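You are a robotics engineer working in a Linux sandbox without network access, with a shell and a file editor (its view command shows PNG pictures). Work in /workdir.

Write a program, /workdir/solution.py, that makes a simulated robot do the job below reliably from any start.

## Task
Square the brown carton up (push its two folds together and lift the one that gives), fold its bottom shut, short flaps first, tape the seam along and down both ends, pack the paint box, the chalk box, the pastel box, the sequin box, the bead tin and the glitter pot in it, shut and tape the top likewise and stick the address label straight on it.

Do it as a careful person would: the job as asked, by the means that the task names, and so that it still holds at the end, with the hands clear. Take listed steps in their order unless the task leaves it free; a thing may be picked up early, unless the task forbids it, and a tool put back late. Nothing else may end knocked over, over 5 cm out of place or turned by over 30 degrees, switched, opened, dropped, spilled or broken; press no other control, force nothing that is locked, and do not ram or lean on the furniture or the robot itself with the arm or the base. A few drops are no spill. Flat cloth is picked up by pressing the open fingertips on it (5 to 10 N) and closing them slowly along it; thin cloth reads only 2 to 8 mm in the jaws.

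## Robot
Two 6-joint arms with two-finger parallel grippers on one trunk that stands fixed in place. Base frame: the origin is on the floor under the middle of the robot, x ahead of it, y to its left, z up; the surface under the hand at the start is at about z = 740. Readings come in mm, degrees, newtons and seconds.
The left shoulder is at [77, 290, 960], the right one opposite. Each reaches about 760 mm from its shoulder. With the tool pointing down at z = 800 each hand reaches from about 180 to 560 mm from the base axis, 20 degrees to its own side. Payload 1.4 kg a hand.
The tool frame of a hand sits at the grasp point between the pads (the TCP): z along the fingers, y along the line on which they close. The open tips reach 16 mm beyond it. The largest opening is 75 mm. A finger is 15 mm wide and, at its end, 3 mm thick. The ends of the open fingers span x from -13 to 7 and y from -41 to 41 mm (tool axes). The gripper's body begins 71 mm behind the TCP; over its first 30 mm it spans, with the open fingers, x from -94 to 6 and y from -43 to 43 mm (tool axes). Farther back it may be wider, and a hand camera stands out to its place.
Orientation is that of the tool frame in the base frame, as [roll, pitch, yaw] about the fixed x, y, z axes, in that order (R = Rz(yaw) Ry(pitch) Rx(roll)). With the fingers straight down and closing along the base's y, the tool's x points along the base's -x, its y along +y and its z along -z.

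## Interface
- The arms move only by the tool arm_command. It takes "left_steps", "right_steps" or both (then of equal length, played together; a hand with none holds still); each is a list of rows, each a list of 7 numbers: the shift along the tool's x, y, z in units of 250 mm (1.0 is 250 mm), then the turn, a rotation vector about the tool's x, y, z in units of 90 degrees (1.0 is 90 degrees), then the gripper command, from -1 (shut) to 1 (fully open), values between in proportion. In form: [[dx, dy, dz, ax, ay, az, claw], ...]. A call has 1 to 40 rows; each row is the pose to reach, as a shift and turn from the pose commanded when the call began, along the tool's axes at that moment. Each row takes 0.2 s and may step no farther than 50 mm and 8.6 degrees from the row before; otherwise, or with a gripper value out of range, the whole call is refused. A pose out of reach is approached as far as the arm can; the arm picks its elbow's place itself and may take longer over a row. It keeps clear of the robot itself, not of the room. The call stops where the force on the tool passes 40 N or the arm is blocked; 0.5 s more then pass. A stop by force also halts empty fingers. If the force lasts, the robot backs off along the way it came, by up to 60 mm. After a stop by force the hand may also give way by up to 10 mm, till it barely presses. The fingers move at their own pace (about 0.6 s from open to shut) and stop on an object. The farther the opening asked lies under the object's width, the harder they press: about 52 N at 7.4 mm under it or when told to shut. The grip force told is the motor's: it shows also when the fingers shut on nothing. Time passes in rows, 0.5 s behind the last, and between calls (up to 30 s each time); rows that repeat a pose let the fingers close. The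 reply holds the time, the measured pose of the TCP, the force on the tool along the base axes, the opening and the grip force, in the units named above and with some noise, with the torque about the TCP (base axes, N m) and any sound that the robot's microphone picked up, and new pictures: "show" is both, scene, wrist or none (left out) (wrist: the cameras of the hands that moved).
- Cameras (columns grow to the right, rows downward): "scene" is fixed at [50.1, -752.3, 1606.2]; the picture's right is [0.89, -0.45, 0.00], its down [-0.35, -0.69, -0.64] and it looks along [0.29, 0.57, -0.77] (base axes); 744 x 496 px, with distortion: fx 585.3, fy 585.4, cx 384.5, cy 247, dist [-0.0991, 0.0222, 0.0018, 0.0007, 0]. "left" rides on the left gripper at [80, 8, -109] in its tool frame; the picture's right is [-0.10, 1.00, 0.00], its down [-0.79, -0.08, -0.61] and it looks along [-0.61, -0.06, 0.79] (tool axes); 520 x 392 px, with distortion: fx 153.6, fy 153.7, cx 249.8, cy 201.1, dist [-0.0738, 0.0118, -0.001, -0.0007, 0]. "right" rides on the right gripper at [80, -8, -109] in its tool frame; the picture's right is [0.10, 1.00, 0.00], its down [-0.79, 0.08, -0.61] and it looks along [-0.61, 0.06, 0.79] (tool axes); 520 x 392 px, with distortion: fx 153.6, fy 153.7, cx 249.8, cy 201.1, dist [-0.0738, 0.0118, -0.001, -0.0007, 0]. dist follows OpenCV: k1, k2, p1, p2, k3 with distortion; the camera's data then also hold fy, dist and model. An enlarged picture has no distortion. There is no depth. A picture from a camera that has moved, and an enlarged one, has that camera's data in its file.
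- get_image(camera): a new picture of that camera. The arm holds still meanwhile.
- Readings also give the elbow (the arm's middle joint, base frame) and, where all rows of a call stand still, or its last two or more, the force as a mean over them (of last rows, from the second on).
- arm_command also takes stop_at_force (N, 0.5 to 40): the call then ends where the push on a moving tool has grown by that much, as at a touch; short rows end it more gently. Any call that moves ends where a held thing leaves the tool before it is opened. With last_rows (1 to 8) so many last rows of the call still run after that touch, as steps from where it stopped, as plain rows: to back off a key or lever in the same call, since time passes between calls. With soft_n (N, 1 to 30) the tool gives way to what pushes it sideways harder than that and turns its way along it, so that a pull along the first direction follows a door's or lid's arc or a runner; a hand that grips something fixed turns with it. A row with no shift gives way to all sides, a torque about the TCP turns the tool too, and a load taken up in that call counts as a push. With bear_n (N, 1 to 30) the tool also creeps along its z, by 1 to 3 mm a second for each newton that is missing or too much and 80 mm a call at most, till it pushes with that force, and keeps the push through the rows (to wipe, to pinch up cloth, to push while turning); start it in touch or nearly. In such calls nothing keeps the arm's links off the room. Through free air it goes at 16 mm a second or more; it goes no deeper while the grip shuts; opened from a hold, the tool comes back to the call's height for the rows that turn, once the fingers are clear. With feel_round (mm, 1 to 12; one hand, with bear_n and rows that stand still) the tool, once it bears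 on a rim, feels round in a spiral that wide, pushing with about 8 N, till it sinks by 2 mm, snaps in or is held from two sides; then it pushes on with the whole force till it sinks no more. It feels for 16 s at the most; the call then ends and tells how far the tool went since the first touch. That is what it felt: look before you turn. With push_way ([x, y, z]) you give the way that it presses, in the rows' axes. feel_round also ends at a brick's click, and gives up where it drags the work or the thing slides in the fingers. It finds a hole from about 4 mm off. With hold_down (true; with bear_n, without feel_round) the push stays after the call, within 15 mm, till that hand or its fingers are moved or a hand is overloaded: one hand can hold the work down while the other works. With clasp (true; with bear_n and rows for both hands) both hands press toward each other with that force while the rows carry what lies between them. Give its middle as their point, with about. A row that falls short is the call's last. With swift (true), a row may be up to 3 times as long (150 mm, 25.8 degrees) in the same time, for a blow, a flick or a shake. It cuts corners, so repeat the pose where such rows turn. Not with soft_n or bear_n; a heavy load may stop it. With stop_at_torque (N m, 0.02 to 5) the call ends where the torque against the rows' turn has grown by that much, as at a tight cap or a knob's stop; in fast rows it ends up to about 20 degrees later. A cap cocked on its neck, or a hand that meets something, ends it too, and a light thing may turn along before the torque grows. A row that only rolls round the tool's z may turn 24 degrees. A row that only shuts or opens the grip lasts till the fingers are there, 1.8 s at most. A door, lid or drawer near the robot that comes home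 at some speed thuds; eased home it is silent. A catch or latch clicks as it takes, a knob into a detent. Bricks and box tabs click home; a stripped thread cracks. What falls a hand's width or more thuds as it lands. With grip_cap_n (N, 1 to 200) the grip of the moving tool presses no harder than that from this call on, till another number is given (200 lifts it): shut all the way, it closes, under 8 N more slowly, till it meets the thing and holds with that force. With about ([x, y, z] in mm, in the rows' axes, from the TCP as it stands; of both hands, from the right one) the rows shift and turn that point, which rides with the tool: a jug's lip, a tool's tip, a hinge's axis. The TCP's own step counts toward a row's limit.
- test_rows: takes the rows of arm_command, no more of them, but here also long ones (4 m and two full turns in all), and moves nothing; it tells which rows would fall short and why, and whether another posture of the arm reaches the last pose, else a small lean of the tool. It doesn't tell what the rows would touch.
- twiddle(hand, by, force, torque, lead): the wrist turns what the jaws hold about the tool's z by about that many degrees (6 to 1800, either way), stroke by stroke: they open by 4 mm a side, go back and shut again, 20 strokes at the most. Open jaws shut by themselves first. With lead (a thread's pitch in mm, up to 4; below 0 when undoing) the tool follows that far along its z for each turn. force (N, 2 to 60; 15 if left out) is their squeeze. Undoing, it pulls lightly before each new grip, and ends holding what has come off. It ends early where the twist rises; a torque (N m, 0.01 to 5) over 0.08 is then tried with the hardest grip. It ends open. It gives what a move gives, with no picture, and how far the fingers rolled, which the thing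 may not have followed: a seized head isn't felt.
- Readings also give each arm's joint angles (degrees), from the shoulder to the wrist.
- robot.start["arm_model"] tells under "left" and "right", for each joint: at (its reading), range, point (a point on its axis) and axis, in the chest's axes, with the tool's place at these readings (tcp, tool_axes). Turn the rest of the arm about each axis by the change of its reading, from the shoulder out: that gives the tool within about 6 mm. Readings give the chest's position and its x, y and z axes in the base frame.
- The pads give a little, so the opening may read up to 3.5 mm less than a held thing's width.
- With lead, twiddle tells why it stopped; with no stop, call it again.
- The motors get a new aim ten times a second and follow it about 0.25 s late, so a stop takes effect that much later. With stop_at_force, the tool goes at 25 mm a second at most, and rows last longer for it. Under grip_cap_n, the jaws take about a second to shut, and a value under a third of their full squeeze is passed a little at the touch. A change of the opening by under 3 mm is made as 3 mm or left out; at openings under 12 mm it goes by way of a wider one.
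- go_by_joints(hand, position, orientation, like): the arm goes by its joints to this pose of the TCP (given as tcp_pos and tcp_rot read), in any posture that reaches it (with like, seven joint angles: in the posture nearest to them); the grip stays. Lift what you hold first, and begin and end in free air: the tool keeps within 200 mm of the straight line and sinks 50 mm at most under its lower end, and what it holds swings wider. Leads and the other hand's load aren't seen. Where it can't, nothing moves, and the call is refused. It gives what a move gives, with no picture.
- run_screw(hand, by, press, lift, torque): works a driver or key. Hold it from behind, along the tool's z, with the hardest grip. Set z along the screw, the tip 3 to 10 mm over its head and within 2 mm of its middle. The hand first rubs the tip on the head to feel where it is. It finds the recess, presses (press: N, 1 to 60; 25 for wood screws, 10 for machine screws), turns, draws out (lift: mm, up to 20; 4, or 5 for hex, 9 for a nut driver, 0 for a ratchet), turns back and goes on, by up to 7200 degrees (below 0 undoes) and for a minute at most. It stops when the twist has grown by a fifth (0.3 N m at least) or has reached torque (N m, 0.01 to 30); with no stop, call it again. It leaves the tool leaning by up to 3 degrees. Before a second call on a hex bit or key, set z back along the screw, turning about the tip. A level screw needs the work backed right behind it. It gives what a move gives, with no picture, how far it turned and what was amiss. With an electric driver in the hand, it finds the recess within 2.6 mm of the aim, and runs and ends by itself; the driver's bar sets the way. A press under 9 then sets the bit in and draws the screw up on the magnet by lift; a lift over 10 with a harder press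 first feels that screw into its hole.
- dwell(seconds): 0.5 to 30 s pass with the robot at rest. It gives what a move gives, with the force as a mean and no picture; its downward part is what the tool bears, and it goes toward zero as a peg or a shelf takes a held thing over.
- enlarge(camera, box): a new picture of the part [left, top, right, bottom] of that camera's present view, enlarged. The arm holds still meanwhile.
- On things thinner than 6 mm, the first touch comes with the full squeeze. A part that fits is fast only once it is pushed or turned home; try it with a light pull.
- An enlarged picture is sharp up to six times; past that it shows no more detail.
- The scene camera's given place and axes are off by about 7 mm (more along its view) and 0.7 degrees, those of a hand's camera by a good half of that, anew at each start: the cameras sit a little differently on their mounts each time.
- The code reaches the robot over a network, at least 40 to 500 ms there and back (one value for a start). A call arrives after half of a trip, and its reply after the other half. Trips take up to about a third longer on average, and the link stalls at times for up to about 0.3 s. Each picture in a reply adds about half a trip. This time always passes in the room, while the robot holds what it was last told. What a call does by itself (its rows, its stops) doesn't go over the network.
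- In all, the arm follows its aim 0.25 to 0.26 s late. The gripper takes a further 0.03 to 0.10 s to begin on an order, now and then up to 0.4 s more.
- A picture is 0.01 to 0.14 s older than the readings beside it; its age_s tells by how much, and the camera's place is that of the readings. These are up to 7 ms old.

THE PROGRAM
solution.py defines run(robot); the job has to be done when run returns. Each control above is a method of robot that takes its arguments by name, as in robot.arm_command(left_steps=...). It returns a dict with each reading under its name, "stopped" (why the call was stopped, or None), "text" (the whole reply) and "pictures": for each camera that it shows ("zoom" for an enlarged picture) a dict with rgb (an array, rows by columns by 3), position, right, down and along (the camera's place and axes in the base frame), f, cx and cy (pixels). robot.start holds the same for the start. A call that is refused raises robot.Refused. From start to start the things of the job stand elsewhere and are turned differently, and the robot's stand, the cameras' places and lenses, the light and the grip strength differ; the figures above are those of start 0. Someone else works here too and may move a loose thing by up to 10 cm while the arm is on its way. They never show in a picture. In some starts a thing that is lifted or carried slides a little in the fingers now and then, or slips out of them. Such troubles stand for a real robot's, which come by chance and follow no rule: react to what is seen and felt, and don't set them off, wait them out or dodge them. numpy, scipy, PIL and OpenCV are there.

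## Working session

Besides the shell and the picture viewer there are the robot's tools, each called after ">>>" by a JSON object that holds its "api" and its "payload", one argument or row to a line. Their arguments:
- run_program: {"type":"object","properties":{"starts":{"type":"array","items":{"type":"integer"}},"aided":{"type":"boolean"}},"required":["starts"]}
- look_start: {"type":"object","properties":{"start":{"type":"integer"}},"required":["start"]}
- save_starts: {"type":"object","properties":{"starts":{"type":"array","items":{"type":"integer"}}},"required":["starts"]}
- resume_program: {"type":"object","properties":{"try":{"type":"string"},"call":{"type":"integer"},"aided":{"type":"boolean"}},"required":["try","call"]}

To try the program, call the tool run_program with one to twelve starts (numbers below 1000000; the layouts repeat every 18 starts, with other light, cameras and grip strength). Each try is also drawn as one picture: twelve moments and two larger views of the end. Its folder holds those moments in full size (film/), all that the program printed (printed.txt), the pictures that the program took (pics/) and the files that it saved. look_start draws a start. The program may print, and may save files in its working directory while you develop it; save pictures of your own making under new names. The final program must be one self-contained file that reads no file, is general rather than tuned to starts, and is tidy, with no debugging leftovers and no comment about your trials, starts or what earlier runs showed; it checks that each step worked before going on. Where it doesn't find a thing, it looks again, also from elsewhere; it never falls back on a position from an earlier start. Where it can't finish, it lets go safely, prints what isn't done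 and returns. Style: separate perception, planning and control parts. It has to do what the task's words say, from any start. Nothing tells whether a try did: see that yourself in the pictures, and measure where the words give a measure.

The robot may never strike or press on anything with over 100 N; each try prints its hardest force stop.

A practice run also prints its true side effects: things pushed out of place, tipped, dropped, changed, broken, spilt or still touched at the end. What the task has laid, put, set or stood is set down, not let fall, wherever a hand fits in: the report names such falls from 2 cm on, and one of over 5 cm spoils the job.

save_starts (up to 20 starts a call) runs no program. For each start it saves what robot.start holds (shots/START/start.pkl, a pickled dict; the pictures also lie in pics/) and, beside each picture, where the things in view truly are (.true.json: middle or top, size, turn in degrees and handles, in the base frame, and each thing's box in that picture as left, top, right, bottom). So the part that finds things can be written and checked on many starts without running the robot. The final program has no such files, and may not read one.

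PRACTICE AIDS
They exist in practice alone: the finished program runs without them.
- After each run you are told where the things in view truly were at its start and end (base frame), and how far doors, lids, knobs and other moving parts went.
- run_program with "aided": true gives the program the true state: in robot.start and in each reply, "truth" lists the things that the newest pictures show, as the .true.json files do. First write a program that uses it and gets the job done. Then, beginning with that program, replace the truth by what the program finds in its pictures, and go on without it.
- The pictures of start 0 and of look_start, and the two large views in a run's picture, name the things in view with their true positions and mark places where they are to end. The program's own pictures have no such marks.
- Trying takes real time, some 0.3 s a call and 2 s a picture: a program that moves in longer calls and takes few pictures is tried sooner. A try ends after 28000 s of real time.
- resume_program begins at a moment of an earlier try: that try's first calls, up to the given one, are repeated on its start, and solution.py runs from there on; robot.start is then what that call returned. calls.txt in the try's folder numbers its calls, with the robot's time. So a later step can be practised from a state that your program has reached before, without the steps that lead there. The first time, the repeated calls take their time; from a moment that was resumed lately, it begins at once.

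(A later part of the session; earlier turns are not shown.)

```bash
cd /workdir && cat m/h_job.py
```

```text
SHORT_YAW, PACKING_YAW = -5.0, -27.0  # how the carton stands for its short bottom flaps, and for packing and its short top flaps
CREASE_SETS = 20.0  # seconds for which a fold is held
FLIP_OFFSET = 38.0  # how far from the middle of its walls the carton is held to be turned over


class Job(Bench):
    def __init__(self, robot):
        super().__init__(robot)
        self.station = self.gun_home = self.grip = None
        self.packed, self.label_laid = [], False

    def steps(self):
        def closing(end):
            return [(f'fold the short {end} flaps', self.fold_short_flaps), (f'fold the long {end} flaps', self.fold_long_flaps),
                    (f'tape the {end}', self.tape)]

        return ([('calibrate', self.calibrate), ('find the things', self.survey), ('square the carton up', self.square_up),
                 ('stand it bottom up', self.stand_up)] + closing('bottom') + [('turn the carton over', self.turn_over)]
                + [(f'pack the {good.name}', lambda good=good: self.pack(good)) for good in GOODS]
                + closing('top') + [('put the tape gun back', self.return_gun), ('stick the label on', self.stick_label)])

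    def attempt(self, name, step):
        """Does a step; after a trouble it lets go and begins the step anew, with fresh looks. Tells whether it got done."""
        for _ in range(4):
            try:
                step()
                return True
            except (Trouble, self.rig.robot.Refused) as trouble:
                print(f'Trying to {name}: {trouble}')
                say('  TROUBLE', self.rig.robot.n, trouble, traceback.format_exc().count('File'), [f.name + ':%d' % f.lineno for f in traceback.extract_tb(trouble.__traceback__)])
                self.let_go()
        return False

    # ------------------------------------------------------------------------------------------------ squaring up
    def square_up(self):
        for attempt in range(7):
            self.see_tube()
            if 84 <= self.tube.shear <= 104:
                return
            if self.tube.shear >= AJAR:
                self.push_over(136, 3 + 2 * attempt)
            elif self.make_room():
                self.break_open((0, -3, 1.5)[attempt % 3], min(26 + attempt, 30))
        raise Trouble('the carton does not stay square')

    def make_room(self):
        """Moves the tape gun from where the right hand has to go, or the flat tube away from the robot; tells if neither was needed."""
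        short = max(NEAREST_TUBE - self.tube.frame[0, 3], 0)
        goal = self.tube.frame @ pose(short * EX)
        room = [Box.spanning(goal, (-70, -LENGTH / 2 - WIDTH - 35, 0), (70, 0, 100))] + (Tube(goal, 2).boxes() if short > 30 else [])
        if any((box.distance(apply_each(self.gun, GUN_BALLS[:, :3])) < GUN_BALLS[:, 3]).any() for box in room):
            self.see_gun()
            self.move_gun(room + self.tube.boxes())
        elif short > 30 and self.tube.shear < FLAT:
            self.drag(self.tube.frame, goal, vec(70, (30, -170), (9, 11)))
            self.set_tube(self.tube._replace(frame=goal))
        else:
            return True
        return False

    def break_open(self, offset, force):
        """Pushes the two folds together and lifts the right one as it gives. `offset` is added to the right tips' height."""
        left, right, across = self.arms['left'], self.arms['right'], self.tube.frame[:3, 1]
        stop, low_stop = plan_stop(self.planner, self.tube, self.tube.shear < FLAT), plan_stop(self.planner, self.tube, False)
        lift, forces = plan_lift(self.planner, self.tube, force)

        def squeeze(tool, push):
            holding = low_stop[1] if tool[2, 3] > TABLE + 150 else stop[1]
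            self.move({'left': Path.through(holding, -min(8 + push @ across, 20) * EZ - max(push @ across - 7, 0) * across),
                       'right': Path.through(tool, push)}, step=6, turn=3, hold=2)
            return apply(tool, FINGERTIP) - right.tip

        self.go('left', stop[0], 0)
        self.go('right', lift[0], 0)
        self.move({'left': raised(stop[1], 12), 'right': raised(lift[1], 12)}, step=12)
        self.move({'left': Path.through(stop[1], -5 * EZ), 'right': Path.through(lift[1], -4 * EZ)}, step=5, hold=2)
        arc, trim = raised(lift[2:], right.tip[2] - TABLE + offset), 0
        for _ in range(3):
            trim += 0.7 * (squeeze(shifted(arc[0], trim * EZ - 10 * across), 0 * across)[2] - trim)
        arc = shifted(arc, -across * (across @ squeeze(raised(arc[0], trim), 4 * across)))
        reached = next((k for k in range(len(arc)) if norm(squeeze(raised(arc[k], trim / (1 + k)), forces[k])) > 25), len(arc) - 1)
        say('   spans', reached, norm(left.tip - right.tip))
        if reached > 7 and norm(left.tip - right.tip) < LENGTH + WIDTH - 38:
            self.rig.wait(3)
            self.move({'right': shifted(arc[reached:7:-1], 8 * (EZ - across))}, step=8)
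            self.set_tube(self.tube._replace(shear=45))
        else:
            for tool in arc[reached::-2]:
                squeeze(tool, 5 * across)
        self.move({'left': raised(left.goal, 4), 'right': shifted(right.goal, -20 * across)}, step=6)
        self.move({'left': low_stop[2], 'right': raised(right.goal, 50)}, step=12)

    def push_over(self, shear, seconds):
        """Leans the tube well past square and holds it there, since it springs back."""
        shears = np.r_[np.linspace(min(self.tube.shear, 90) - 6, 96, 5), STOP_UNTIL, 114, 124, shear]
        stop, (push, forces) = plan_stop(self.planner, self.tube, False), plan_shear(self.planner, self.tube, shears, FULL_OPENING)
        self.go('left', stop[0], 0)
        self.go('right', push[0], FULL_OPENING)
        self.move({'left': Path.through(stop[1], -4 * EZ), 'right': push[1]}, step=10, hold=1)
        self.move({'right': Path.through(push[2:8], forces[2:8])}, step=10, hold=2)
        self.move({'left': stop[2]}, step=15)
        self.set_tube(self.tube._replace(shear=STOP_UNTIL))
        self.park('left')
        self.move({'right': Path.through(push[8:], forces[8:])}, step=6, hold=2)
        self.rig.wait(seconds)
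        self.move({'right': Path.through(push[:5:-1], forces[:5:-1] / 2)}, step=8)
        self.move({'right': shifted(push[6], rotate(self.tube.frame, ((0, -35, 20), (0, -80, 50))))}, step=12)
        self.set_tube(self.tube._replace(shear=90))

    # ------------------------------------------------------------------------------------------------ carrying the carton
    def carry(self, frames, rolls, half, body, spin, weight=0.7):
        """Takes the carton between the fingertips of both hands through these frames and rolls, and lets go of it."""
        def carton_at(frames, rolls):
            return [Box.spanning(turned(frames, EY, rolls), *body)]

        plans = {hand: plan_clasp(self.planner, hand, frames, rolls, half, spin, carton_at) for hand in HANDS}
        for hand in HANDS:
            self.go(hand, plans[hand][0], 0)
        self.move({hand: plans[hand][1] for hand in HANDS}, step=15)
        squeeze = {hand: -SIDE[hand] * (6 + weight / 2) * frames[:, :3, 1] for hand in HANDS}
        self.move({hand: Path.through(plans[hand][2], squeeze[hand][0]) for hand in HANDS}, step=5, hold=2)
        across = apply(inv(frames[0]), self.arms['left'].tip) - apply(inv(frames[0]), self.arms['right'].tip)
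        gripped = np.all(np.abs(across - 2 * half * EY) < (25, 12, 25))
        if gripped:
            self.move({hand: Path.through(plans[hand][3:-3], squeeze[hand][1:-1] + EZ * weight / 2) for hand in HANDS}, step=10, turn=4)
            self.move({hand: Path.through(plans[hand][-3], squeeze[hand][-1]) for hand in HANDS}, step=5, hold=2)
        out = [-2, -1] if gripped else [1, 0]
        self.move({hand: plans[hand][out] for hand in HANDS}, step=8)
        return gripped

    def stand_up(self):
        for _ in range(3):
            if self.carton is None:
                self.square_up()
                self.station = plan_station(self.planner, self.sheet)
                grasp = self.tube.frame @ pose(vec(0, -cos(self.tube.shear), sin(self.tube.shear)) * WIDTH / 2 + EZ * CARD / 2)
                goal = level_pose(*self.station, TABLE, SHORT_YAW)
                frames = np.concatenate([raised(grasp, vec(0, 25)), raised(goal, vec(*[175] * 7, ON_FLAPS + 8, ON_FLAPS - 3))])
                size = vec(ON_FLAPS, (LENGTH + CARD) / 2, (WIDTH + CARD) / 2)
                if not self.carry(frames, np.r_[0, 0, np.linspace(0, 92, 7), 92, 92], size[1], (-size, size), -35):
                    continue
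                self.set_carton(Carton(goal, ON_FLAPS, np.zeros(4)))
            self.see_carton()
            if self.carton.flaps.max() < 35:
                return
            self.set_tube(Tube(self.carton.frame, 90))
            self.carton = None
        raise Trouble('the carton could not be stood up')

    def turn_over(self):
        """Rolls the carton end over end, held by its long walls near the open end; its weight takes it the last of the way."""
        height = ON_FLAPS - FLIP_OFFSET
        size = vec((LENGTH + CARD) / 2, (WIDTH + CARD) / 2)
        for _ in range(3):
            self.see_carton()
            grasp = turned(self.carton.facing(45).frame, EZ, -90)
            goal = level_pose(*self.station, TABLE, -18)
            down = ON_BOTTOM + FLIP_OFFSET
            frames = np.concatenate([raised(grasp, height + vec(0, 25)), raised(goal, vec(*[185] * 11, down + 25, down - 3))])
            rolls = -np.r_[0, 0, np.linspace(0, 150, 11), 150, 150]
            if self.carry(frames, rolls, size[1], ((*-size, -height), (*size, ON_BOTTOM + FLIP_OFFSET)), 15):
                self.set_carton(Carton(turned(goal, EZ, 90), ON_BOTTOM, np.zeros(4)))
                return self.turn_to(self.open_place())
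        raise Trouble('the carton could not be taken by its sides')

    def open_place(self):
        """Where the carton belongs until its short flaps are folded."""
        if self.carton.middle == ON_FLAPS:
            return level_pose(*self.station, TABLE, SHORT_YAW)
        return level_pose(*packing_place(self.station, self.sheet), TABLE, PACKING_YAW)

    def turn_to(self, goal):
        """Slides the open carton to this frame and keeps it square, held by its upright long flaps."""
        for attempt in range(6):
            self.see_carton()
            self.set_carton(self.carton.facing(yaw_of(goal)))
            distance, angle = gap(self.carton.frame, goal)
            if abs(self.carton.skew) > 8.5 and angle < 25:
                plans, result = plan_unskew(self.planner, self.carton, 8 + 6 * attempt), self.carton._replace(skew=0.0)
            elif distance > 16 or angle > 5:
                plans, result = dict([plan_turn(self.planner, self.carton, goal)]), self.carton._replace(frame=goal)
            else:
                return
            for hand, poses in plans.items():
                self.pinch_flap(hand, poses)
            self.move({hand: poses[2:-1] for hand, poses in plans.items()}, step=10, turn=3, hold=2)
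            self.set_carton(result)
            for hand in plans:
                self.release_flap(hand)
        raise Trouble('the carton could not be set right')

    def pinch_flap(self, hand, poses):
        self.go(hand, poses, 44)
        self.move({hand: poses[1]}, step=12, hold=1)
        if self.rig.grip(hand, 0) < 1:
            self.rig.grip(hand, 44)
            raise Trouble('the fingers missed the flap')

    def release_flap(self, hand):
        self.move({hand: self.arms[hand].goal}, hold=1)
        self.rig.grip(hand, 44)
        self.move({hand: raised(self.arms[hand].goal, 60)}, step=15)
        self.rig.grip(hand, 0)

    def drag(self, frame, goal, points):
        """Slides a thing from one frame to the other, under the fingertips of both hands."""
        plans = plan_drag(self.planner, frame, goal, points)
        for hand in HANDS:
            self.press(hand, plans[hand][0], 8)
        pulls = {hand: 2.5 * unit(np.diff(apply(plans[hand], FINGERTIP), axis=0)) - 8 * EZ for hand in HANDS}
        self.follow({hand: zip(plans[hand][1:], pulls[hand], itertools.repeat(-EZ)) for hand in HANDS}, 20, step=8, hold=1)
        self.move({hand: raised(self.arms[hand].tool, vec(0, 5, 40)) for hand in HANDS}, step=8)

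    def drag_to(self, goal):
        """Slides the closed carton to this frame."""
        for _ in range(4):
            self.see_carton()
            self.set_carton(self.carton.facing(yaw_of(goal)))
            distance, angle = gap(self.carton.frame, goal)
            if distance < 20 and angle < 6:
                return
            self.drag(self.carton.frame, goal, vec(0, (90, -90), self.carton.top))
            self.set_carton(self.carton._replace(frame=goal))
        raise Trouble('the carton could not be slid into place')

    # ------------------------------------------------------------------------------------------------ folding
    def fold(self, sides, last):
        """Folds two opposite flaps to this angle, one with each hand so that the pushes cancel, and holds them till the creases set."""
        sides = dict(zip(HANDS, sides))
        angles = np.linspace(np.clip(self.carton.flaps[list(sides.values())].min() - 10, 0, 60), last, int(last / 11))
        plans = {hand: plan_fold(self.planner, hand, self.carton, k, angles) for hand, k in sides.items()}
        for hand, (poses, _) in plans.items():
            self.go(hand, poses[0], 0)
        self.move({hand: poses[1] for hand, (poses, _) in plans.items()}, step=12)
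        reached = self.follow({hand: zip(poses[2:], forces[2:]) for hand, (poses, forces) in plans.items()}, 12, step=8, hold=1)
        if reached == len(angles):
            self.rig.wait(CREASE_SETS)
        self.move({hand: poses[:reached + 2][::-1] for hand, (poses, _) in plans.items()}, step=14)
        flaps = self.carton.flaps.copy()
        flaps[list(sides.values())] = 0.6 * angles[max(reached - 1, 0)]
        self.set_carton(self.carton._replace(flaps=flaps))

    def fold_short_flaps(self):
        for _ in range(3):
            self.turn_to(self.open_place())
            self.fold((0, 2), 149)
            self.see_carton()
            if self.carton.flaps[[0, 2]].min() > 70:
                return
        raise Trouble('the short flaps do not stay down')

    def fold_long_flaps(self):
        self.obstacles['packed'] = []
        for _ in range(4):
            self.see_carton(low='left')
            if self.carton.flaps[[1, 3]].min() > 43:
                return
            if self.carton.flaps[[1, 3]].max() < 25:
                self.turn_to(level_pose(*self.station, TABLE, taping_yaw(self.carton, self.station)))
            self.fold((3, 1), 90)
        raise Trouble('the long flaps do not stay bent')

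    # ------------------------------------------------------------------------------------------------ the tape gun
    def take_gun(self, nominal):
        """Grips the lying gun by its handle and lifts it."""
        for _ in range(3):
            self.grip = plan_gun_grasp(self.planner, self.gun, nominal)[0]
            grasp = self.gun @ gun_grip(self.grip)
            self.go('right', raised(grasp, vec(70, 0)), 52)
            found = find_gun([self.rig.look('right', outline(gun_boxes(self.gun)))], self.gun)
            distance, angle = gap(found.value @ gun_grip(self.grip), grasp)
            if found.agreement > 0.4 and distance < 20 and angle < 8:
                self.set_gun(found.value)
                grasp = self.gun @ gun_grip(self.grip)
                self.move({'right': raised(grasp, vec(45, 0))}, step=10, hold=2)
                if abs(self.rig.grip('right', 0) - 21) < 4:
                    self.gun_home = self.gun if self.gun_home is None else self.gun_home
                    self.lift('right', gun_load(self.grip), 90)
                    self.obstacles['gun'] = []
                    return self.measure_grip()
                self.rig.grip('right', 52)
                self.move({'right': raised(grasp, 70)}, step=12)
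            self.see_gun()
        raise Trouble('the tape gun could not be gripped')

    def measure_grip(self):
        """The handle may slide in the fingers: sees how it lies in them now, if the camera is on the roll's side."""
        arm = self.arms['right']
        if arm.opening < 15:
            raise Trouble('the tape gun has slipped out')
        if self.grip[3] == TAPING_GRIP[3]:
            view = self.rig.look('right', drum(arm.tool @ inv(gun_grip(self.grip)) @ HUB, 65, 0, 1))
            found = find_grip(view, arm.tool, self.grip)
            say('   grip', self.grip, found)
            if found is not None:
                self.grip, arm.load = found, gun_load(found)

    def lay_gun(self, place):
        self.go('right', raised(place @ gun_grip(self.grip), vec(70, 0)))
        self.measure_grip()
        grasp = place @ gun_grip(self.grip)
        self.set_down('right', grasp, 52)
        self.move({'right': raised(grasp, 70)}, step=12)
        self.set_gun(place)
        self.rig.grip('right', 0)

    def move_gun(self, keep_clear):
        """Lays the gun clear of these boxes, and turned so that it can be taken for taping."""
        place = plan_gun_place(self.planner, self.gun, keep_clear)
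        self.take_gun(TURNING_GRIP)
        self.lay_gun(place)

    def fetch_gun(self):
        """Takes the gun with the camera on the roller's side, after turning it on the table if the wrist needs that."""
        for _ in range(3):
            self.see_gun()
            if plan_gun_grasp(self.planner, self.gun, TAPING_GRIP)[1] >= -2:
                return self.take_gun(TAPING_GRIP)
            self.move_gun([block((*self.station - 165, TABLE), (*self.station + 165, 900))])
        raise Trouble('the tape gun lies out of reach')

    def return_gun(self):
        for _ in range(3):
            self.see_gun()
            distance, angle = gap(self.gun @ pose(GUN_CENTRE), self.gun_home @ pose(GUN_CENTRE))
            if distance < 20 and angle < 10:
                return
            self.take_gun(TURNING_GRIP)
            self.lay_gun(self.gun_home)
        raise Trouble('the tape gun is not back in its place')

    # ------------------------------------------------------------------------------------------------ taping
    def hold_seam(self):
        """The left fingers press both long flaps flat."""
        self.fold_long_flaps()
        poses, openings, forces = plan_seam_hold(self.planner, self.carton, min(self.carton.flaps[[1, 3]].min() - 3, 75))
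        self.go('left', poses, FULL_OPENING)
        self.move({'left': poses[1]}, step=10, hold=1)
        for tool, opening, force in zip(poses[2:], openings[2:], forces[2:]):
            self.move({'left': Path.through(tool, -force * EZ)}, step=6, hold=1, opening=opening)
        self.move({'left': Path.through(poses[-1], -22 * EZ)}, step=6, hold=2)
        self.set_carton(self.carton._replace(flaps=np.full(4, 90.0)))
        self.see_carton(['right'], low='right')
        if self.carton.flaps[[1, 3]].min() < 76:
            raise Trouble('the long flaps do not go down')
        self.set_carton(self.carton._replace(flaps=np.full(4, 90.0)))

    def press(self, hand, tool, force):
        self.go(hand, raised(tool, 35), 0)
        self.move({hand: raised(tool, 6)}, step=10)
        self.move({hand: Path.through(tool, -force * EZ)}, step=5, hold=2)

    def lift_off(self, hand, height=35):
        self.move({hand: raised(self.arms[hand].goal, vec(3, height))}, step=8)

    def roll(self, tracker, stations, steady=True):
        """Takes the roller through stations: y, z, the handle's slope, and the push along y and z.

        Tape that is laid is heard to come off the roll; where it is not, the roller presses harder.
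        """
        tracker.point, silent = place_of(inv(gun_grip(self.grip))), 0
        for y, z, slope, *push in stations:
            tool, self.rig.heard = taping_pose(self.carton, y, z, slope) @ gun_grip(self.grip), ''
            force = rotate(self.carton.frame, (0, *push)) * (1 + 0.15 * min(silent, 3))
            for _ in range(3):
                self.move({'right': tracker.path(tool, force, force * steady)}, step=8, turn=3, hold=1)
                e = rotate(inv(self.carton.frame), apply(self.arms['right'].tool, tracker.point) - apply(self.arms['right'].goal, tracker.point))
                say('   roll', self.rig.robot.n, vec(y, z, slope).round(), 'off', e.round(), 'shift', rotate(inv(self.carton.frame), tracker.shift).round(), 'trim', rotate(inv(self.carton.frame), tracker.trim), self.rig.heard)
                if not steady or tracker.learn() < 5:
                    break
            if 'snap' in self.rig.heard and any(push):
                raise Trouble('the tape broke off too soon')
            silent = 0 if 'rip' in self.rig.heard else silent + 1

    def tape(self):
        self.hold_seam()
        self.fetch_gun()
        gun_place, wall = self.gun, (LENGTH + CARD) / 2 + ROLLER
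        ys = vec(-55, 0, 40, 80, 120, wall, wall)
        gun_way = taping_pose(self.carton, ys, vec(*[ROLLER] * 5, -10, -DOWN_THE_ENDS), slope_at(ys)) @ gun_grip(self.grip)
        side = plan_press(self.planner, 'left', raised(self.carton.frame, self.carton.top), [(59, 87, 0)], (-140, 38, -20), gun_way)[0]
        self.go('right', taping_pose(self.carton, -wall - 22, 25, UPRIGHT) @ gun_grip(self.grip))
        self.measure_grip()
        tracker = Tracker(self.arms['right'], gain=0.6)
        self.roll(tracker, [(-wall - 14, -DOWN_THE_ENDS - 5, UPRIGHT, 0, 0)])
        self.roll(tracker, [(-wall, z, UPRIGHT, 4.5, 0) for z in np.linspace(-DOWN_THE_ENDS - 5, -12, 4)])
        self.roll(tracker, [(-wall, -4, UPRIGHT, 3.8, 0), (-wall + 4, 7, UPRIGHT, 2, -3.5)], False)
        self.roll(tracker, [(y, ROLLER, UPRIGHT, 0, -5.5) for y in (-114, -95, -76)])
        self.lift_off('left')
        self.press('left', side, 22)
        for ys in (np.linspace(-55, 30, 5), np.linspace(50, 112, 4)):
            self.measure_grip()
            self.roll(tracker, [(y, ROLLER, slope_at(y), 0, -5.5) for y in ys])
        self.roll(tracker, [(wall - 12, ROLLER, LEANING, 0, -5), (wall - 4, 9, LEANING, -3.5, -3.5), (wall, -1, LEANING, -4.5, 0)], False)
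        self.roll(tracker, [(wall, z, LEANING, -5, 0) for z in np.linspace(-10, -DOWN_THE_ENDS, 4)])
        self.roll(tracker, [(wall + 14, -DOWN_THE_ENDS, LEANING, 0, 0), (wall + 30, -20, 50, 0, 0), (wall + 40, 60, 70, 0, 0)], False)
        self.lift_off('left', 60)
        self.lay_gun(gun_place)
        self.see_carton(low='left')
        if self.carton.flaps[[1, 3]].min() < 76:
            raise Trouble('the tape does not hold the flaps')

    # ------------------------------------------------------------------------------------------------ packing
    def pack(self, good):
        for _ in range(4):
            self.turn_to(self.open_place())
            self.obstacles['packed'] = [other.box(packed_pose(self.carton, other)) for other in self.packed]
            self.see_good(good)
            pick = plan_pick(self.planner, good, self.goods[good], packed_pose(self.carton, good, 9))
            say('   pick', pick.margin, pick.width, pick.here[:3, 2] * 57)
            if pick.margin < -7:
                self.bring_nearer(good)
            elif self.take(good, pick):
                self.put(pick, plan_way_in(self.planner, pick, self.carton))
                return self.packed.append(good)
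        raise Trouble(f'the {good.name} could not be packed')

    def bring_nearer(self, good):
        pick = plan_pick(self.planner, good, self.goods[good], plan_staging(self.planner, good), True)
        say('   stage', pick.margin, pick.width, pick.here[:3, 2] * 57)
        if pick.margin < -6:
            raise Trouble(f'the {good.name} lies out of reach')
        if self.take(good, pick):
            self.put(pick, raised(pick.there, vec(60, 30)))
            self.set_good(good, pick.there @ inv(pick.grip))

    def take(self, good, pick):
        """Grips and lifts the good, if a last look shows it in its place; tells whether it did."""
        frame = self.goods[good]
        self.go('left', raised(pick.here, vec(70, 0)), min(pick.width + 20, FULL_OPENING))
        found = find_good([self.rig.look('left', drum(frame, 70, 0, 30))], good, frame, 12)
        shift = place_of(found.value - frame)
        say('   last look', shift, '%.2f %.2f' % found[1:], _d(found.value, self.rig.robot.fresh.get(good.name)))
        if found.agreement < 0.25 or norm(shift) > 14:
            return False
        self.move({'left': raised(shifted(pick.here, shift), vec(35, 0))}, step=10, hold=2)
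        self.rig.grip('left', 0)
        self.check_grip('left', pick.width)
        self.lift('left', good_load(good, pick), 70)
        self.obstacles[good.name] = []
        return True

    def put(self, pick, way):
        """Takes the good down this way, sets it down and comes back up."""
        self.go('left', np.concatenate([way, [pick.there]]))
        self.check_grip('left', pick.width)
        self.move({'left': way[1:]}, step=12, turn=3, hold=1)
        self.set_down('left', pick.there, pick.width + 7)
        self.move({'left': way[::-1]}, step=12, turn=4)
        self.rig.grip('left', 0)

    # ------------------------------------------------------------------------------------------------ the label
    def stick_label(self):
        if not self.label_laid:
            self.see_label()
            self.drag_to(labelling_place(self.station, self.label))
            self.lay_label(self.take_label())
        self.see_carton()
        place = label_place(self.carton)
        found = find_label_over_carton([self.view_from_above('left', spread_out(label_corners(place), 1.6), 260)], place, 0)
        say('   label', flat_place(inv(place) @ found.value), found[1:], self.rig.robot.fresh.get('address label'))
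        if found.agreement < 0.4:
            raise Trouble('the label is not on the carton')
        for tool in plan_press(self.planner, 'left', found.value, vec((38, 0, -38), 0, 0), (-120, 50, 0)):
            self.press('left', tool, 8)
            self.lift_off('left')

    def take_label(self):
        """Pinches the label's free end and peels it off the feeder; tells the hand's roll."""
        self.see_label()
        roll, poses = plan_label_pinch(self.planner, self.label, label_place(self.carton))
        self.go('right', poses, 30)
        self.move({'right': poses[1]}, step=8, hold=2)
        self.rig.grip('right', 0)
        self.lift('right', label_load(roll), 70)
        return roll

    def lay_label(self, roll):
        """Lays the label down far end first. The left hand holds that end while the right one lets go."""
        right, place = self.arms['right'], label_place(self.carton)
        held = inv(label_tool(pose(), LABEL_PINCH, 0, 0, roll))
        self.go('right', label_tool(place, *LAYING.T, roll))
        view = self.view_from_above('left', spread_out(label_corners(right.tool @ held), 1.6), 280)
        found = find_label_over_carton([view], right.tool @ held, 15)
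        say('   held', flat_place(inv(right.tool @ held) @ found.value), found[1:], self.rig.robot.fresh.get('address label'))
        if found.agreement < 0.4:
            raise Trouble('the label is not in the fingers')
        aimed = place @ inv(found.value) @ right.tool @ held
        way = label_tool(aimed, *LAYING.T, roll)
        press = plan_press(self.planner, 'left', place, [(35, 0, 0)], (-120, 45, 0), way[-1:])[0]
        self.go('left', raised(press, 90), 0)
        self.move({'right': way[:2]}, step=8, hold=3)
        self.move({'right': way[2:]}, step=4, turn=3, hold=2)
        self.press('left', press, 8)
        self.label_laid, right.load = True, NO_LOAD
        self.rig.grip('right', 12)
        self.move({'right': label_tool(aimed, vec(-95, -110), vec(22, 70), 24, roll)}, step=6)
        self.lift_off('left')
        self.rig.grip('right', 0)


def run(robot):
    job = Job(robot)
    steps = job.steps()
    for index, (name, step) in enumerate(steps):
        if not job.attempt(name, step):
            print('Not done: ' + '; '.join(name for name, _ in steps[index:]))
            break
    else:
        print('The carton is packed, taped and labelled.')
    for hand in HANDS:
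        job.attempt('take the hands clear', lambda: job.park(hand))
```

```bash
cd /workdir && cat m/g_job.py m/f_control.py
```

```text
# ======================================================================================================= the job
def block(low, high):
    return Box.spanning(pose(), low, high)


def grid(xs, ys, zs):
    return np.array(list(itertools.product(xs, ys, zs)), float)


def spread_out(points, factor):
    return points.mean(0) + (points - points.mean(0)) * factor


def outline(boxes):
    return np.concatenate(corners_of(boxes))


class Hands:
    """Free-air moves and looks: planning and control put together."""

    def __init__(self, robot):
        self.rig = Rig(robot)
        self.arms = self.rig.arms
        self.planner = Planner(self.arms)
        self.obstacles = self.planner.obstacles

    def move(self, paths, **options):
        stopped = self.rig.move(paths, **options)
        if stopped:
            raise Trouble(f'a move was stopped: {stopped}')

    def go(self, hand, poses, opening=None, **gauge_options):
        """Takes the hand through free air to a pose, or to the first of several. An idle arm that is in their way is parked."""
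        arm, second, poses = self.arms[hand], self.arms[OTHER[hand]], np.reshape(poses, (-1, 4, 4))
        if arm.adrift:
            self.rig.anchor(hand)
        goal, widest = poses[0], max(arm.opening, opening or 0)
        gauge = self.planner.gauge(hand, widest, **gauge_options)
        way = None if second.idle and gauge.from_other(inverse(hand, poses)[0]).min() < 0 else self.planner.route(hand, goal, gauge)
        if way is None and second.idle:
            self.park(second.hand)
            way = self.planner.route(hand, goal, self.planner.gauge(hand, widest, **gauge_options))
        if way is None:
            raise Trouble(f'no free way for the {hand} arm')
        self.move({hand: way}, hold=1, opening=opening)
        self.rig.anchor(hand)

    def park(self, hand):
        way = self.planner.route(hand, tip_at(vec(290, 390 * SIDE[hand], 1060), tool_axes((15 * SIDE[hand], 70, 0))))
        if way is not None:
            self.move({hand: way})

    def check_grip(self, hand, width):
        if abs(self.arms[hand].opening - width + 1) > 4.5:
            raise Trouble(f'the {hand} hand does not hold what it should')

    def lift(self, hand, load, height):
        """Lifts what the fingers have gripped."""
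        arm = self.arms[hand]
        arm.load, arm.taken_at = load, arm.goal
        self.move({hand: raised(arm.goal, vec(15, height))}, step=9, hold=1)

    def set_down(self, hand, tool, opening):
        """Lowers what the hand holds till the tool is at this pose, and opens the fingers."""
        self.move({hand: raised(tool, 12)}, step=10)
        self.arms[hand].load = NO_LOAD
        self.move({hand: raised(tool, -2)}, step=4, hold=2)
        self.rig.grip(hand, opening)

    def let_go(self):
        """Takes both hands off whatever they touch; what they still carry goes back to where it was taken."""
        for hand, arm in self.arms.items():
            if arm.opening < arm.load.width - 8:
                arm.load = NO_LOAD
            if arm.load.weight or arm.opening < min(arm.asked_opening + 1.5, 1.5):
                self.rig.move({hand: self.planner.way_out(hand)}, step=12, hold=1)
            else:
                self.rig.move({hand: arm.tool}, hold=1)
                self.rig.grip(hand, max(arm.opening + 14, 30))
                self.rig.move({hand: arm.tool @ pose(-45 * EZ)}, step=12)
                self.rig.move({hand: self.planner.way_out(hand)}, step=12, hold=1)
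        for hand, arm in self.arms.items():
            if arm.load.weight:
                self.go(hand, raised(arm.taken_at, vec(70, 0)))
                self.set_down(hand, arm.taken_at, arm.opening + 20)
                self.move({hand: raised(arm.taken_at, 70)}, step=12)
            self.rig.grip(hand, 0)

    def view(self, hand, points, sight, **search_options):
        self.go(hand, self.planner.viewpoint(hand, points, sight, **search_options))
        return self.rig.look(hand, points)

    def view_from_above(self, hand, points, distance, attempt=0):
        """Each further attempt looks from another side."""
        facing = heading(points.mean(0) - vec(100, 330 * SIDE[hand], 0))
        turn, pitch, farther = ((0, 58, 1), (-30, 72, 1.15), (30, 48, 1.15), (0, 82, 1.3))[attempt % 4]
        return self.view(hand, points, (facing + turn * SIDE[hand], pitch, distance * farther, 0))

    def follow(self, targets, tolerance, **options):
        """Moves the hands through their targets (see Tracker.path), letting them catch up at each; tells how many they reached."""
        trackers, rows = [Tracker(self.arms[hand], gain=0.7) for hand in targets], list(zip(*targets.values()))
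        for reached, row in enumerate(rows):
            for _ in range(5):
                self.move({t.arm.hand: t.path(*target) for t, target in zip(trackers, row)}, **options)
                error = max([tracker.learn() for tracker in trackers])
                if error < 5:
                    break
            if error > tolerance:
                return reached
        return len(rows)


class Bench(Hands):
    """Keeps track of where the things are. Each see_ method looks, again and from elsewhere if need be."""
    ATTEMPTS = 4

    def __init__(self, robot):
        super().__init__(robot)
        self.sheet = self.tube = self.carton = self.gun = self.label = None
        self.goods = {}

    def look_for_sheet(self, hand, guess):
        """A view of the whole sheet from this hand, and the sheet's frame in it. `guess` is a frame, or None."""
        region = np.vstack([grid((520, 700), (-420, -100, 300), (TABLE,)), grid((660, 840), (-420, -100, 300), (1000,))])
        for pitch in (30, 36, 24, 45, 30):
            points = region if guess is None else spread_out(sheet_corners(guess), 1.3)
            sight = (0.6 * heading(points.mean(0) - shoulder(hand)), pitch, 560 if guess is None else 480, 0)
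            view = self.view(hand, points, sight, spread=(12, 6, 40, 15))
            plane, share = find_sheet(view)
            if share > 0.88 and guess is not None:
                return view, plane
            guess = plane if share > 0.65 else None
        raise Trouble('the instruction sheet was not found')

    def calibrate(self):
        """Measures the arms' errors by looking at the instruction sheet from many postures."""
        self.obstacles['unknown'] = [block((140, -900, TABLE), (1200, 900, 850))]
        self.obstacles['sheet'] = [block((490, -900, TABLE), (1200, 900, 1030))]
        sightings, target, plane = [], None, None
        for hand in ('right', 'left'):
            self.park(OTHER[hand])
            self.rig.grip(hand, 0)
            view, plane = self.look_for_sheet(hand, plane)
            self.obstacles['sheet'] = sheet_boxes(shifted(plane, -50 * EX))
            target = target or SheetPrint(view, plane)
            facing, own = heading(place_of(plane) - shoulder(hand)), [target.sighting(view, plane)]
            for turn, pitch, distance, roll in ((-25, 25, 330, 75), (20, 55, 330, 80), (0, 60, 300, 0), (-20, 55, 330, -80),
                                                (25, 20, 330, -70), (0, 12, 330, 20)):
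                view = self.view(hand, sheet_corners(plane), (facing + turn, pitch, distance, roll), spread=(12, 8, 40, 20))
                own.append(target.sighting(view, plane))
            own = [sighting for sighting in own if sighting]
            if len(own) < 4:
                raise Trouble(f'the {hand} camera saw too little of the instruction sheet')
            self.rig.lenses[hand].white = paper_white(own)
            sightings += own
        calibration, self.sheet, error = calibrate(sightings, plane)
        if error > 1.0:
            raise Trouble('the pictures of the instruction sheet do not agree')
        self.rig.recalibrate(calibration)
        self.obstacles['sheet'] = sheet_boxes(self.sheet)

    def hiders(self, *names):
        return corners_of([box for name in names for box in self.obstacles.get(name, [])])

    def see(self, what, hands, points, distance, find, least=0.55):
        """`find` gets views of these points; gives what it finds once the pictures agree with that."""
        for attempt in range(self.ATTEMPTS):
            area = spread_out(points, 1 + 0.4 * attempt)
            found = find([self.view_from_above(hand, area, distance, attempt) for hand in hands])
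            if found.agreement >= least and found.shown >= 0.6:
                return found.value
        raise Trouble(f'{what} was not found')

    def see_tube(self):
        points = grid((150, 600), (-400, 260), (TABLE,)) if self.tube is None else spread_out(outline(self.tube.boxes()), 1.25)
        self.set_tube(self.see('the carton', HANDS, points, 430, lambda views: find_tube(views, self.tube, self.hiders('gun'))))

    def set_tube(self, tube):
        self.tube, self.obstacles['carton'] = tube, tube.boxes()

    def see_carton(self, hands=HANDS, low=None):
        """The hand named by `low` adds a low view along the seam. Only in that do the long flaps stand out, so a change of theirs calls for it."""
        points = spread_out(outline(self.carton._replace(flaps=np.minimum(self.carton.flaps, 40)).boxes()), 1.3)
        views = [self.view(low, points, (yaw_of(self.carton.frame) - 90 * SIDE[low], 22, 360, 0))] if low else []
        found = self.see('the carton', hands, points, 420, lambda more: find_carton(views + more, self.carton, self.hiders('gun')))
        if low or np.abs(found.flaps - self.carton.flaps)[[1, 3]].max() < 20:
            return self.set_carton(found)
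        self.set_carton(self.carton._replace(frame=found.frame))
        self.see_carton(hands, 'left')

    def set_carton(self, carton):
        self.carton, self.obstacles['carton'] = carton, carton.boxes()

    def see_gun(self):
        if self.gun is None:
            self.set_gun(self.see('the tape gun', ['right'], grid((200, 650), (-600, -230), (TABLE,)), 430, find_gun, 0.3))
        points = spread_out(outline(gun_boxes(self.gun)), 1.3)
        self.set_gun(self.see('the tape gun', ['right'], points, 320, lambda views: find_gun(views, self.gun, self.hiders('carton'))))

    def set_gun(self, gun):
        self.gun, self.obstacles['gun'] = gun, gun_boxes(gun)

    def see_label(self):
        hiders = [sheet_corners(self.sheet)]
        if self.label is None:
            points = grid((530, 820), (-600, -220), (TABLE + 40,))
            self.label = self.see('the label', ['right'], points, 400, lambda views: find_label(views, None, hiders))
        points = spread_out(feeder_box(self.label).corners(), 1.8)
        self.label = self.see('the label', ['right'], points, 270, lambda views: find_label(views, self.label, hiders))
        self.obstacles['feeder'] = [feeder_box(self.label)]

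    def search_goods(self, goods):
        """Finds these goods roughly, anywhere on the table's left."""
        views, area = [], grid((190, 470, 750), (80, 300, 540), (TABLE,))
        for attempt in range(self.ATTEMPTS):
            views.append(self.view_from_above('left', area, 440, attempt))
            found = {good: find_good(views, good, hiders=self.hiders('carton') + [sheet_corners(self.sheet)]) for good in goods if attempt}
            for good in [good for good in found if found[good].agreement >= 0.25 and found[good].shown > 0.6]:
                self.set_good(good, found[good].value)
                goods = [other for other in goods if other != good]
            if not goods:
                return
        raise Trouble(f'the {goods[0].name} was not found')

    def see_good(self, good):
        for attempt in range(self.ATTEMPTS):
            guess = self.goods[good]
            view = self.view_from_above('left', drum(guess, 110, 0, 30), 260, attempt)
            found = find_good([view], good, guess, 110, self.hiders('carton'))
            if found.agreement >= 0.33 and found.shown > 0.85:
                return self.set_good(good, found.value)
            self.search_goods([good])
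        raise Trouble(f'the {good.name} was not seen well')

    def set_good(self, good, frame):
        self.goods[good], self.obstacles[good.name] = frame, [good.box(frame)]

    def survey(self):
        self.see_tube()
        self.see_gun()
        self.see_label()
        self.search_goods(GOODS)
        self.obstacles['unknown'] = [block((0, 560, TABLE), (1200, 1200, 800)), block((0, -1200, TABLE), (1200, -640, 800))]


# ======================================================================================================= control
class Arm:
    """What is known of one arm. `tool` and `goal` are true poses; `read` and `sent` are in the motors' terms."""

    def __init__(self, hand):
        self.hand, self.load, self.wrench, self.adrift = hand, NO_LOAD, np.zeros(6), True
        self.q = self.read = self.tool = self.goal = self.sent = self.opening = self.asked_opening = self.force = self.taken_at = None

    def balls(self, opening=None, loaded=True):
        own = hand_balls(self.opening if opening is None else opening)
        return np.vstack([own[:-CAMERA_BALLS], self.load.balls[:None if loaded else 0], own[-CAMERA_BALLS:]])

    @property
    def tip(self):
        return apply(self.tool, FINGERTIP)

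    @property
    def idle(self):
        return self.load.weight == 0 and not self.wrench.any() and self.opening < self.asked_opening + 1.2


class Rig:
    """Moves the arms along paths of true poses and forces, and takes pictures with their cameras."""
    MOST_ROWS, LONGEST_STEP, WIDEST_TURN = 40, 48.0, 8.3

    def __init__(self, robot):
        self.robot, self.calibration, self.heard = robot, Calibration(), ''
        self.arms = {hand: Arm(hand) for hand in HANDS}
        self.take_in(robot.start)
        self.lenses = {hand: Lens(robot.start['pictures'][hand], self.arms[hand].read) for hand in HANDS}
        for arm in self.arms.values():
            arm.goal, arm.sent, arm.asked_opening = arm.tool, arm.read, arm.opening

    def take_in(self, reply):
        for hand, arm in self.arms.items():
            if f'{hand}_tcp_pos' in reply:
                arm.read = pose(reply[f'{hand}_tcp_pos'], Rotation.from_euler('xyz', reply[f'{hand}_tcp_rot'], degrees=True).as_matrix())
                arm.q = inverse(hand, arm.read)[0]
                arm.tool = self.calibration.tool(hand, arm.q)
                arm.opening = float(reply[f'{hand}_opening'])
                arm.force = np.array(reply.get(f'{hand}_mean force', reply[f'{hand}_wrist_force']), float)
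        self.heard += ''.join(line for line in reply.get('text', '').splitlines() if line.startswith('heard'))
        misses = np.array(re.findall(r'short by ([\d.]+) mm and ([\d.]+) degrees', reply.get('text', '')), float)
        if 'out of reach' in reply.get('text', ''):
            for hand, arm in self.arms.items():
                arm.adrift |= f'{hand} hand out of reach' in reply['text']
            if not len(misses) or np.any(misses > (8, 3)):
                return reply.get('stopped') or 'out of reach'
        return reply.get('stopped')

    def recalibrate(self, calibration):
        self.calibration = calibration
        for hand, arm in self.arms.items():
            arm.tool = arm.goal = calibration.tool(hand, arm.q)

    def commands(self, hand, path):
        """The poses to ask for: beyond the path by as much as the soft joints give under its forces and the load."""
        load = self.arms[hand].load
        wrenches = path.wrenches + Path.through(path.poses, EZ * load.weight, load.centre).wrenches
        q, _ = self.calibration.readings(hand, path.poses)
        q = q + np.degrees(np.einsum('kij,kj->ki', jacobian(hand, q), wrenches) / STIFFNESS)
        return forward(hand, np.clip(q, JOINT_RANGE[:, 0] + (1, 1, 18, 1, 2, 1), JOINT_RANGE[:, 1] - (1, 1, 1, 1, 2, 1)))

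    def move(self, paths, step=33.0, turn=6.8, hold=0, opening=None, **options):
        """Plays paths of equal length, one a hand, and tells why that was stopped, or None."""
        def counts(paths, step, turn):
            gaps = [gap(path.poses[:-1], path.poses[1:]) for path in paths]
            return np.ceil(np.max([np.maximum(distances / step, angles / turn) for distances, angles in gaps], 0) + 1e-6).astype(int)

        def asked(hand):
            return Path.through(np.concatenate([self.arms[hand].sent[None], self.commands(hand, rows[hand].part(1))]))

        rows = {}
        for hand, path in paths.items():
            arm = self.arms[hand]
            rows[hand] = Path(arm.goal[None], arm.wrench[None]).then(path if isinstance(path, Path) else Path.through(path))
            if opening is not None:
                arm.asked_opening = opening
        cuts = counts([*rows.values(), *map(asked, rows)], 1.1 * step, 1.1 * turn)
        rows = {hand: path.divided(cuts) for hand, path in rows.items()}
        commands = {hand: asked(hand) for hand in rows}
        cuts = counts(commands.values(), self.LONGEST_STEP, self.WIDEST_TURN)
        order = np.r_[1:cuts.sum() + 1, [cuts.sum()] * hold].astype(int)
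        rows, commands = ({hand: path.divided(cuts) for hand, path in some.items()} for some in (rows, commands))
        for first in range(0, len(order), self.MOST_ROWS):
            some = order[first:first + self.MOST_ROWS]
            stopped = self.send({hand: path.poses[some] for hand, path in commands.items()}, options)
            for hand, path in rows.items():
                arm = self.arms[hand]
                if stopped:
                    arm.goal, arm.sent, arm.wrench, arm.adrift = arm.tool, arm.read, np.zeros(6), True
                else:
                    arm.goal, arm.sent, arm.wrench = path.poses[some[-1]], commands[hand].poses[some[-1]], path.wrenches[some[-1]]
            if stopped:
                return stopped
        return None

    def send(self, commands, options):
        steps = {}
        for hand, poses in commands.items():
            local = inv(self.arms[hand].sent) @ poses
            claw = np.full(len(poses), np.clip(2 * self.arms[hand].asked_opening / FULL_OPENING - 1, -1, 1))
            steps[f'{hand}_steps'] = np.column_stack([place_of(local) / 250, rotvec(local[:, :3, :3]) / 90, claw]).tolist()
        return self.take_in(self.robot.arm_command(**steps, **options))

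    def anchor(self, hand):
        """In free air: makes the robot's commanded pose the one that is meant, where a stop may have parted them."""
        arm = self.arms[hand]
        distance, angle = gap(arm.read, arm.sent)
        if arm.adrift or distance > 9 or angle > 3.5:
            sent = self.commands(hand, Path.through(arm.goal))[0]
            angles = Rotation.from_matrix(sent[:3, :3]).as_euler('xyz', degrees=True)
            try:
                arm.adrift = bool(self.take_in(self.robot.go_by_joints(hand=hand, position=place_of(sent).tolist(), orientation=angles.tolist())))
            except self.robot.Refused:
                return
            arm.sent = arm.read if arm.adrift else sent
            self.wait(0.6)

    def wait(self, seconds):
        self.take_in(self.robot.dwell(seconds=seconds))

    def grip(self, hand, opening, **options):
        """Sets the fingers and tells the opening that they come to."""
        arm = self.arms[hand]
        self.move({hand: Path(arm.goal[None], arm.wrench[None])}, hold=3, opening=opening, **options)
        return arm.opening

    def look(self, hand, points):
        """A picture from the hand's camera, enlarged to these points."""
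        lens, arm = self.lenses[hand], self.arms[hand]
        box = lens.box_around(apply_each(inv(arm.tool), points))
        picture = self.robot.enlarge(camera=hand, box=box)['pictures']['zoom']
        second = self.arms[OTHER[hand]]
        own = arm.balls(loaded=False)[:-CAMERA_BALLS]
        screens = [(apply_each(arm.tool, own[:, :3]), own[:, 3]),
                   arm_balls(second.hand, inverse(second.hand, second.tool)[0], second.balls(loaded=False))]
        return View(picture, hand, lens, self.calibration, screens)


class Tracker:
    """Keeps a point of a tool on its way against unknown forces, with a force that it sums up from the point's errors.

    Where the point presses on a surface, an error that way tells where the surface is, and the way is shifted instead.
    """

    def __init__(self, arm, point=FINGERTIP, gain=0.5, limit=7.0):
        self.arm, self.point, self.gain, self.limit = arm, point, gain, limit
        self.trim, self.shift, self.pressing, self.force = np.zeros((4, 3))

    def path(self, poses, force, pressing=(0, 0, 0)):
        """`pressing` is the direction in which the point presses on a surface, if it does. The trim turns with the force."""
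        self.trim = self.trim + np.cross(np.cross(unit(self.force), unit(force)), self.trim)
        self.pressing, self.force = unit(pressing), force
        self.trim = self.across(self.trim)
        return Path.through(shifted(poses, self.shift), force + self.trim, self.point)

    def across(self, v):
        return v - self.pressing * (self.pressing @ v)

    def learn(self):
        """Takes the present error into account and tells how large it is."""
        error = apply(self.arm.goal, self.point) - apply(self.arm.tool, self.point)
        push = self.gain * point_stiffness(self.arm.hand, self.arm.q, self.point) @ self.across(error)
        self.trim = capped(self.across(self.trim + push), self.limit)
        self.shift = capped(self.shift - 0.8 * (error - self.across(error)), 18)
        return norm(error)
```

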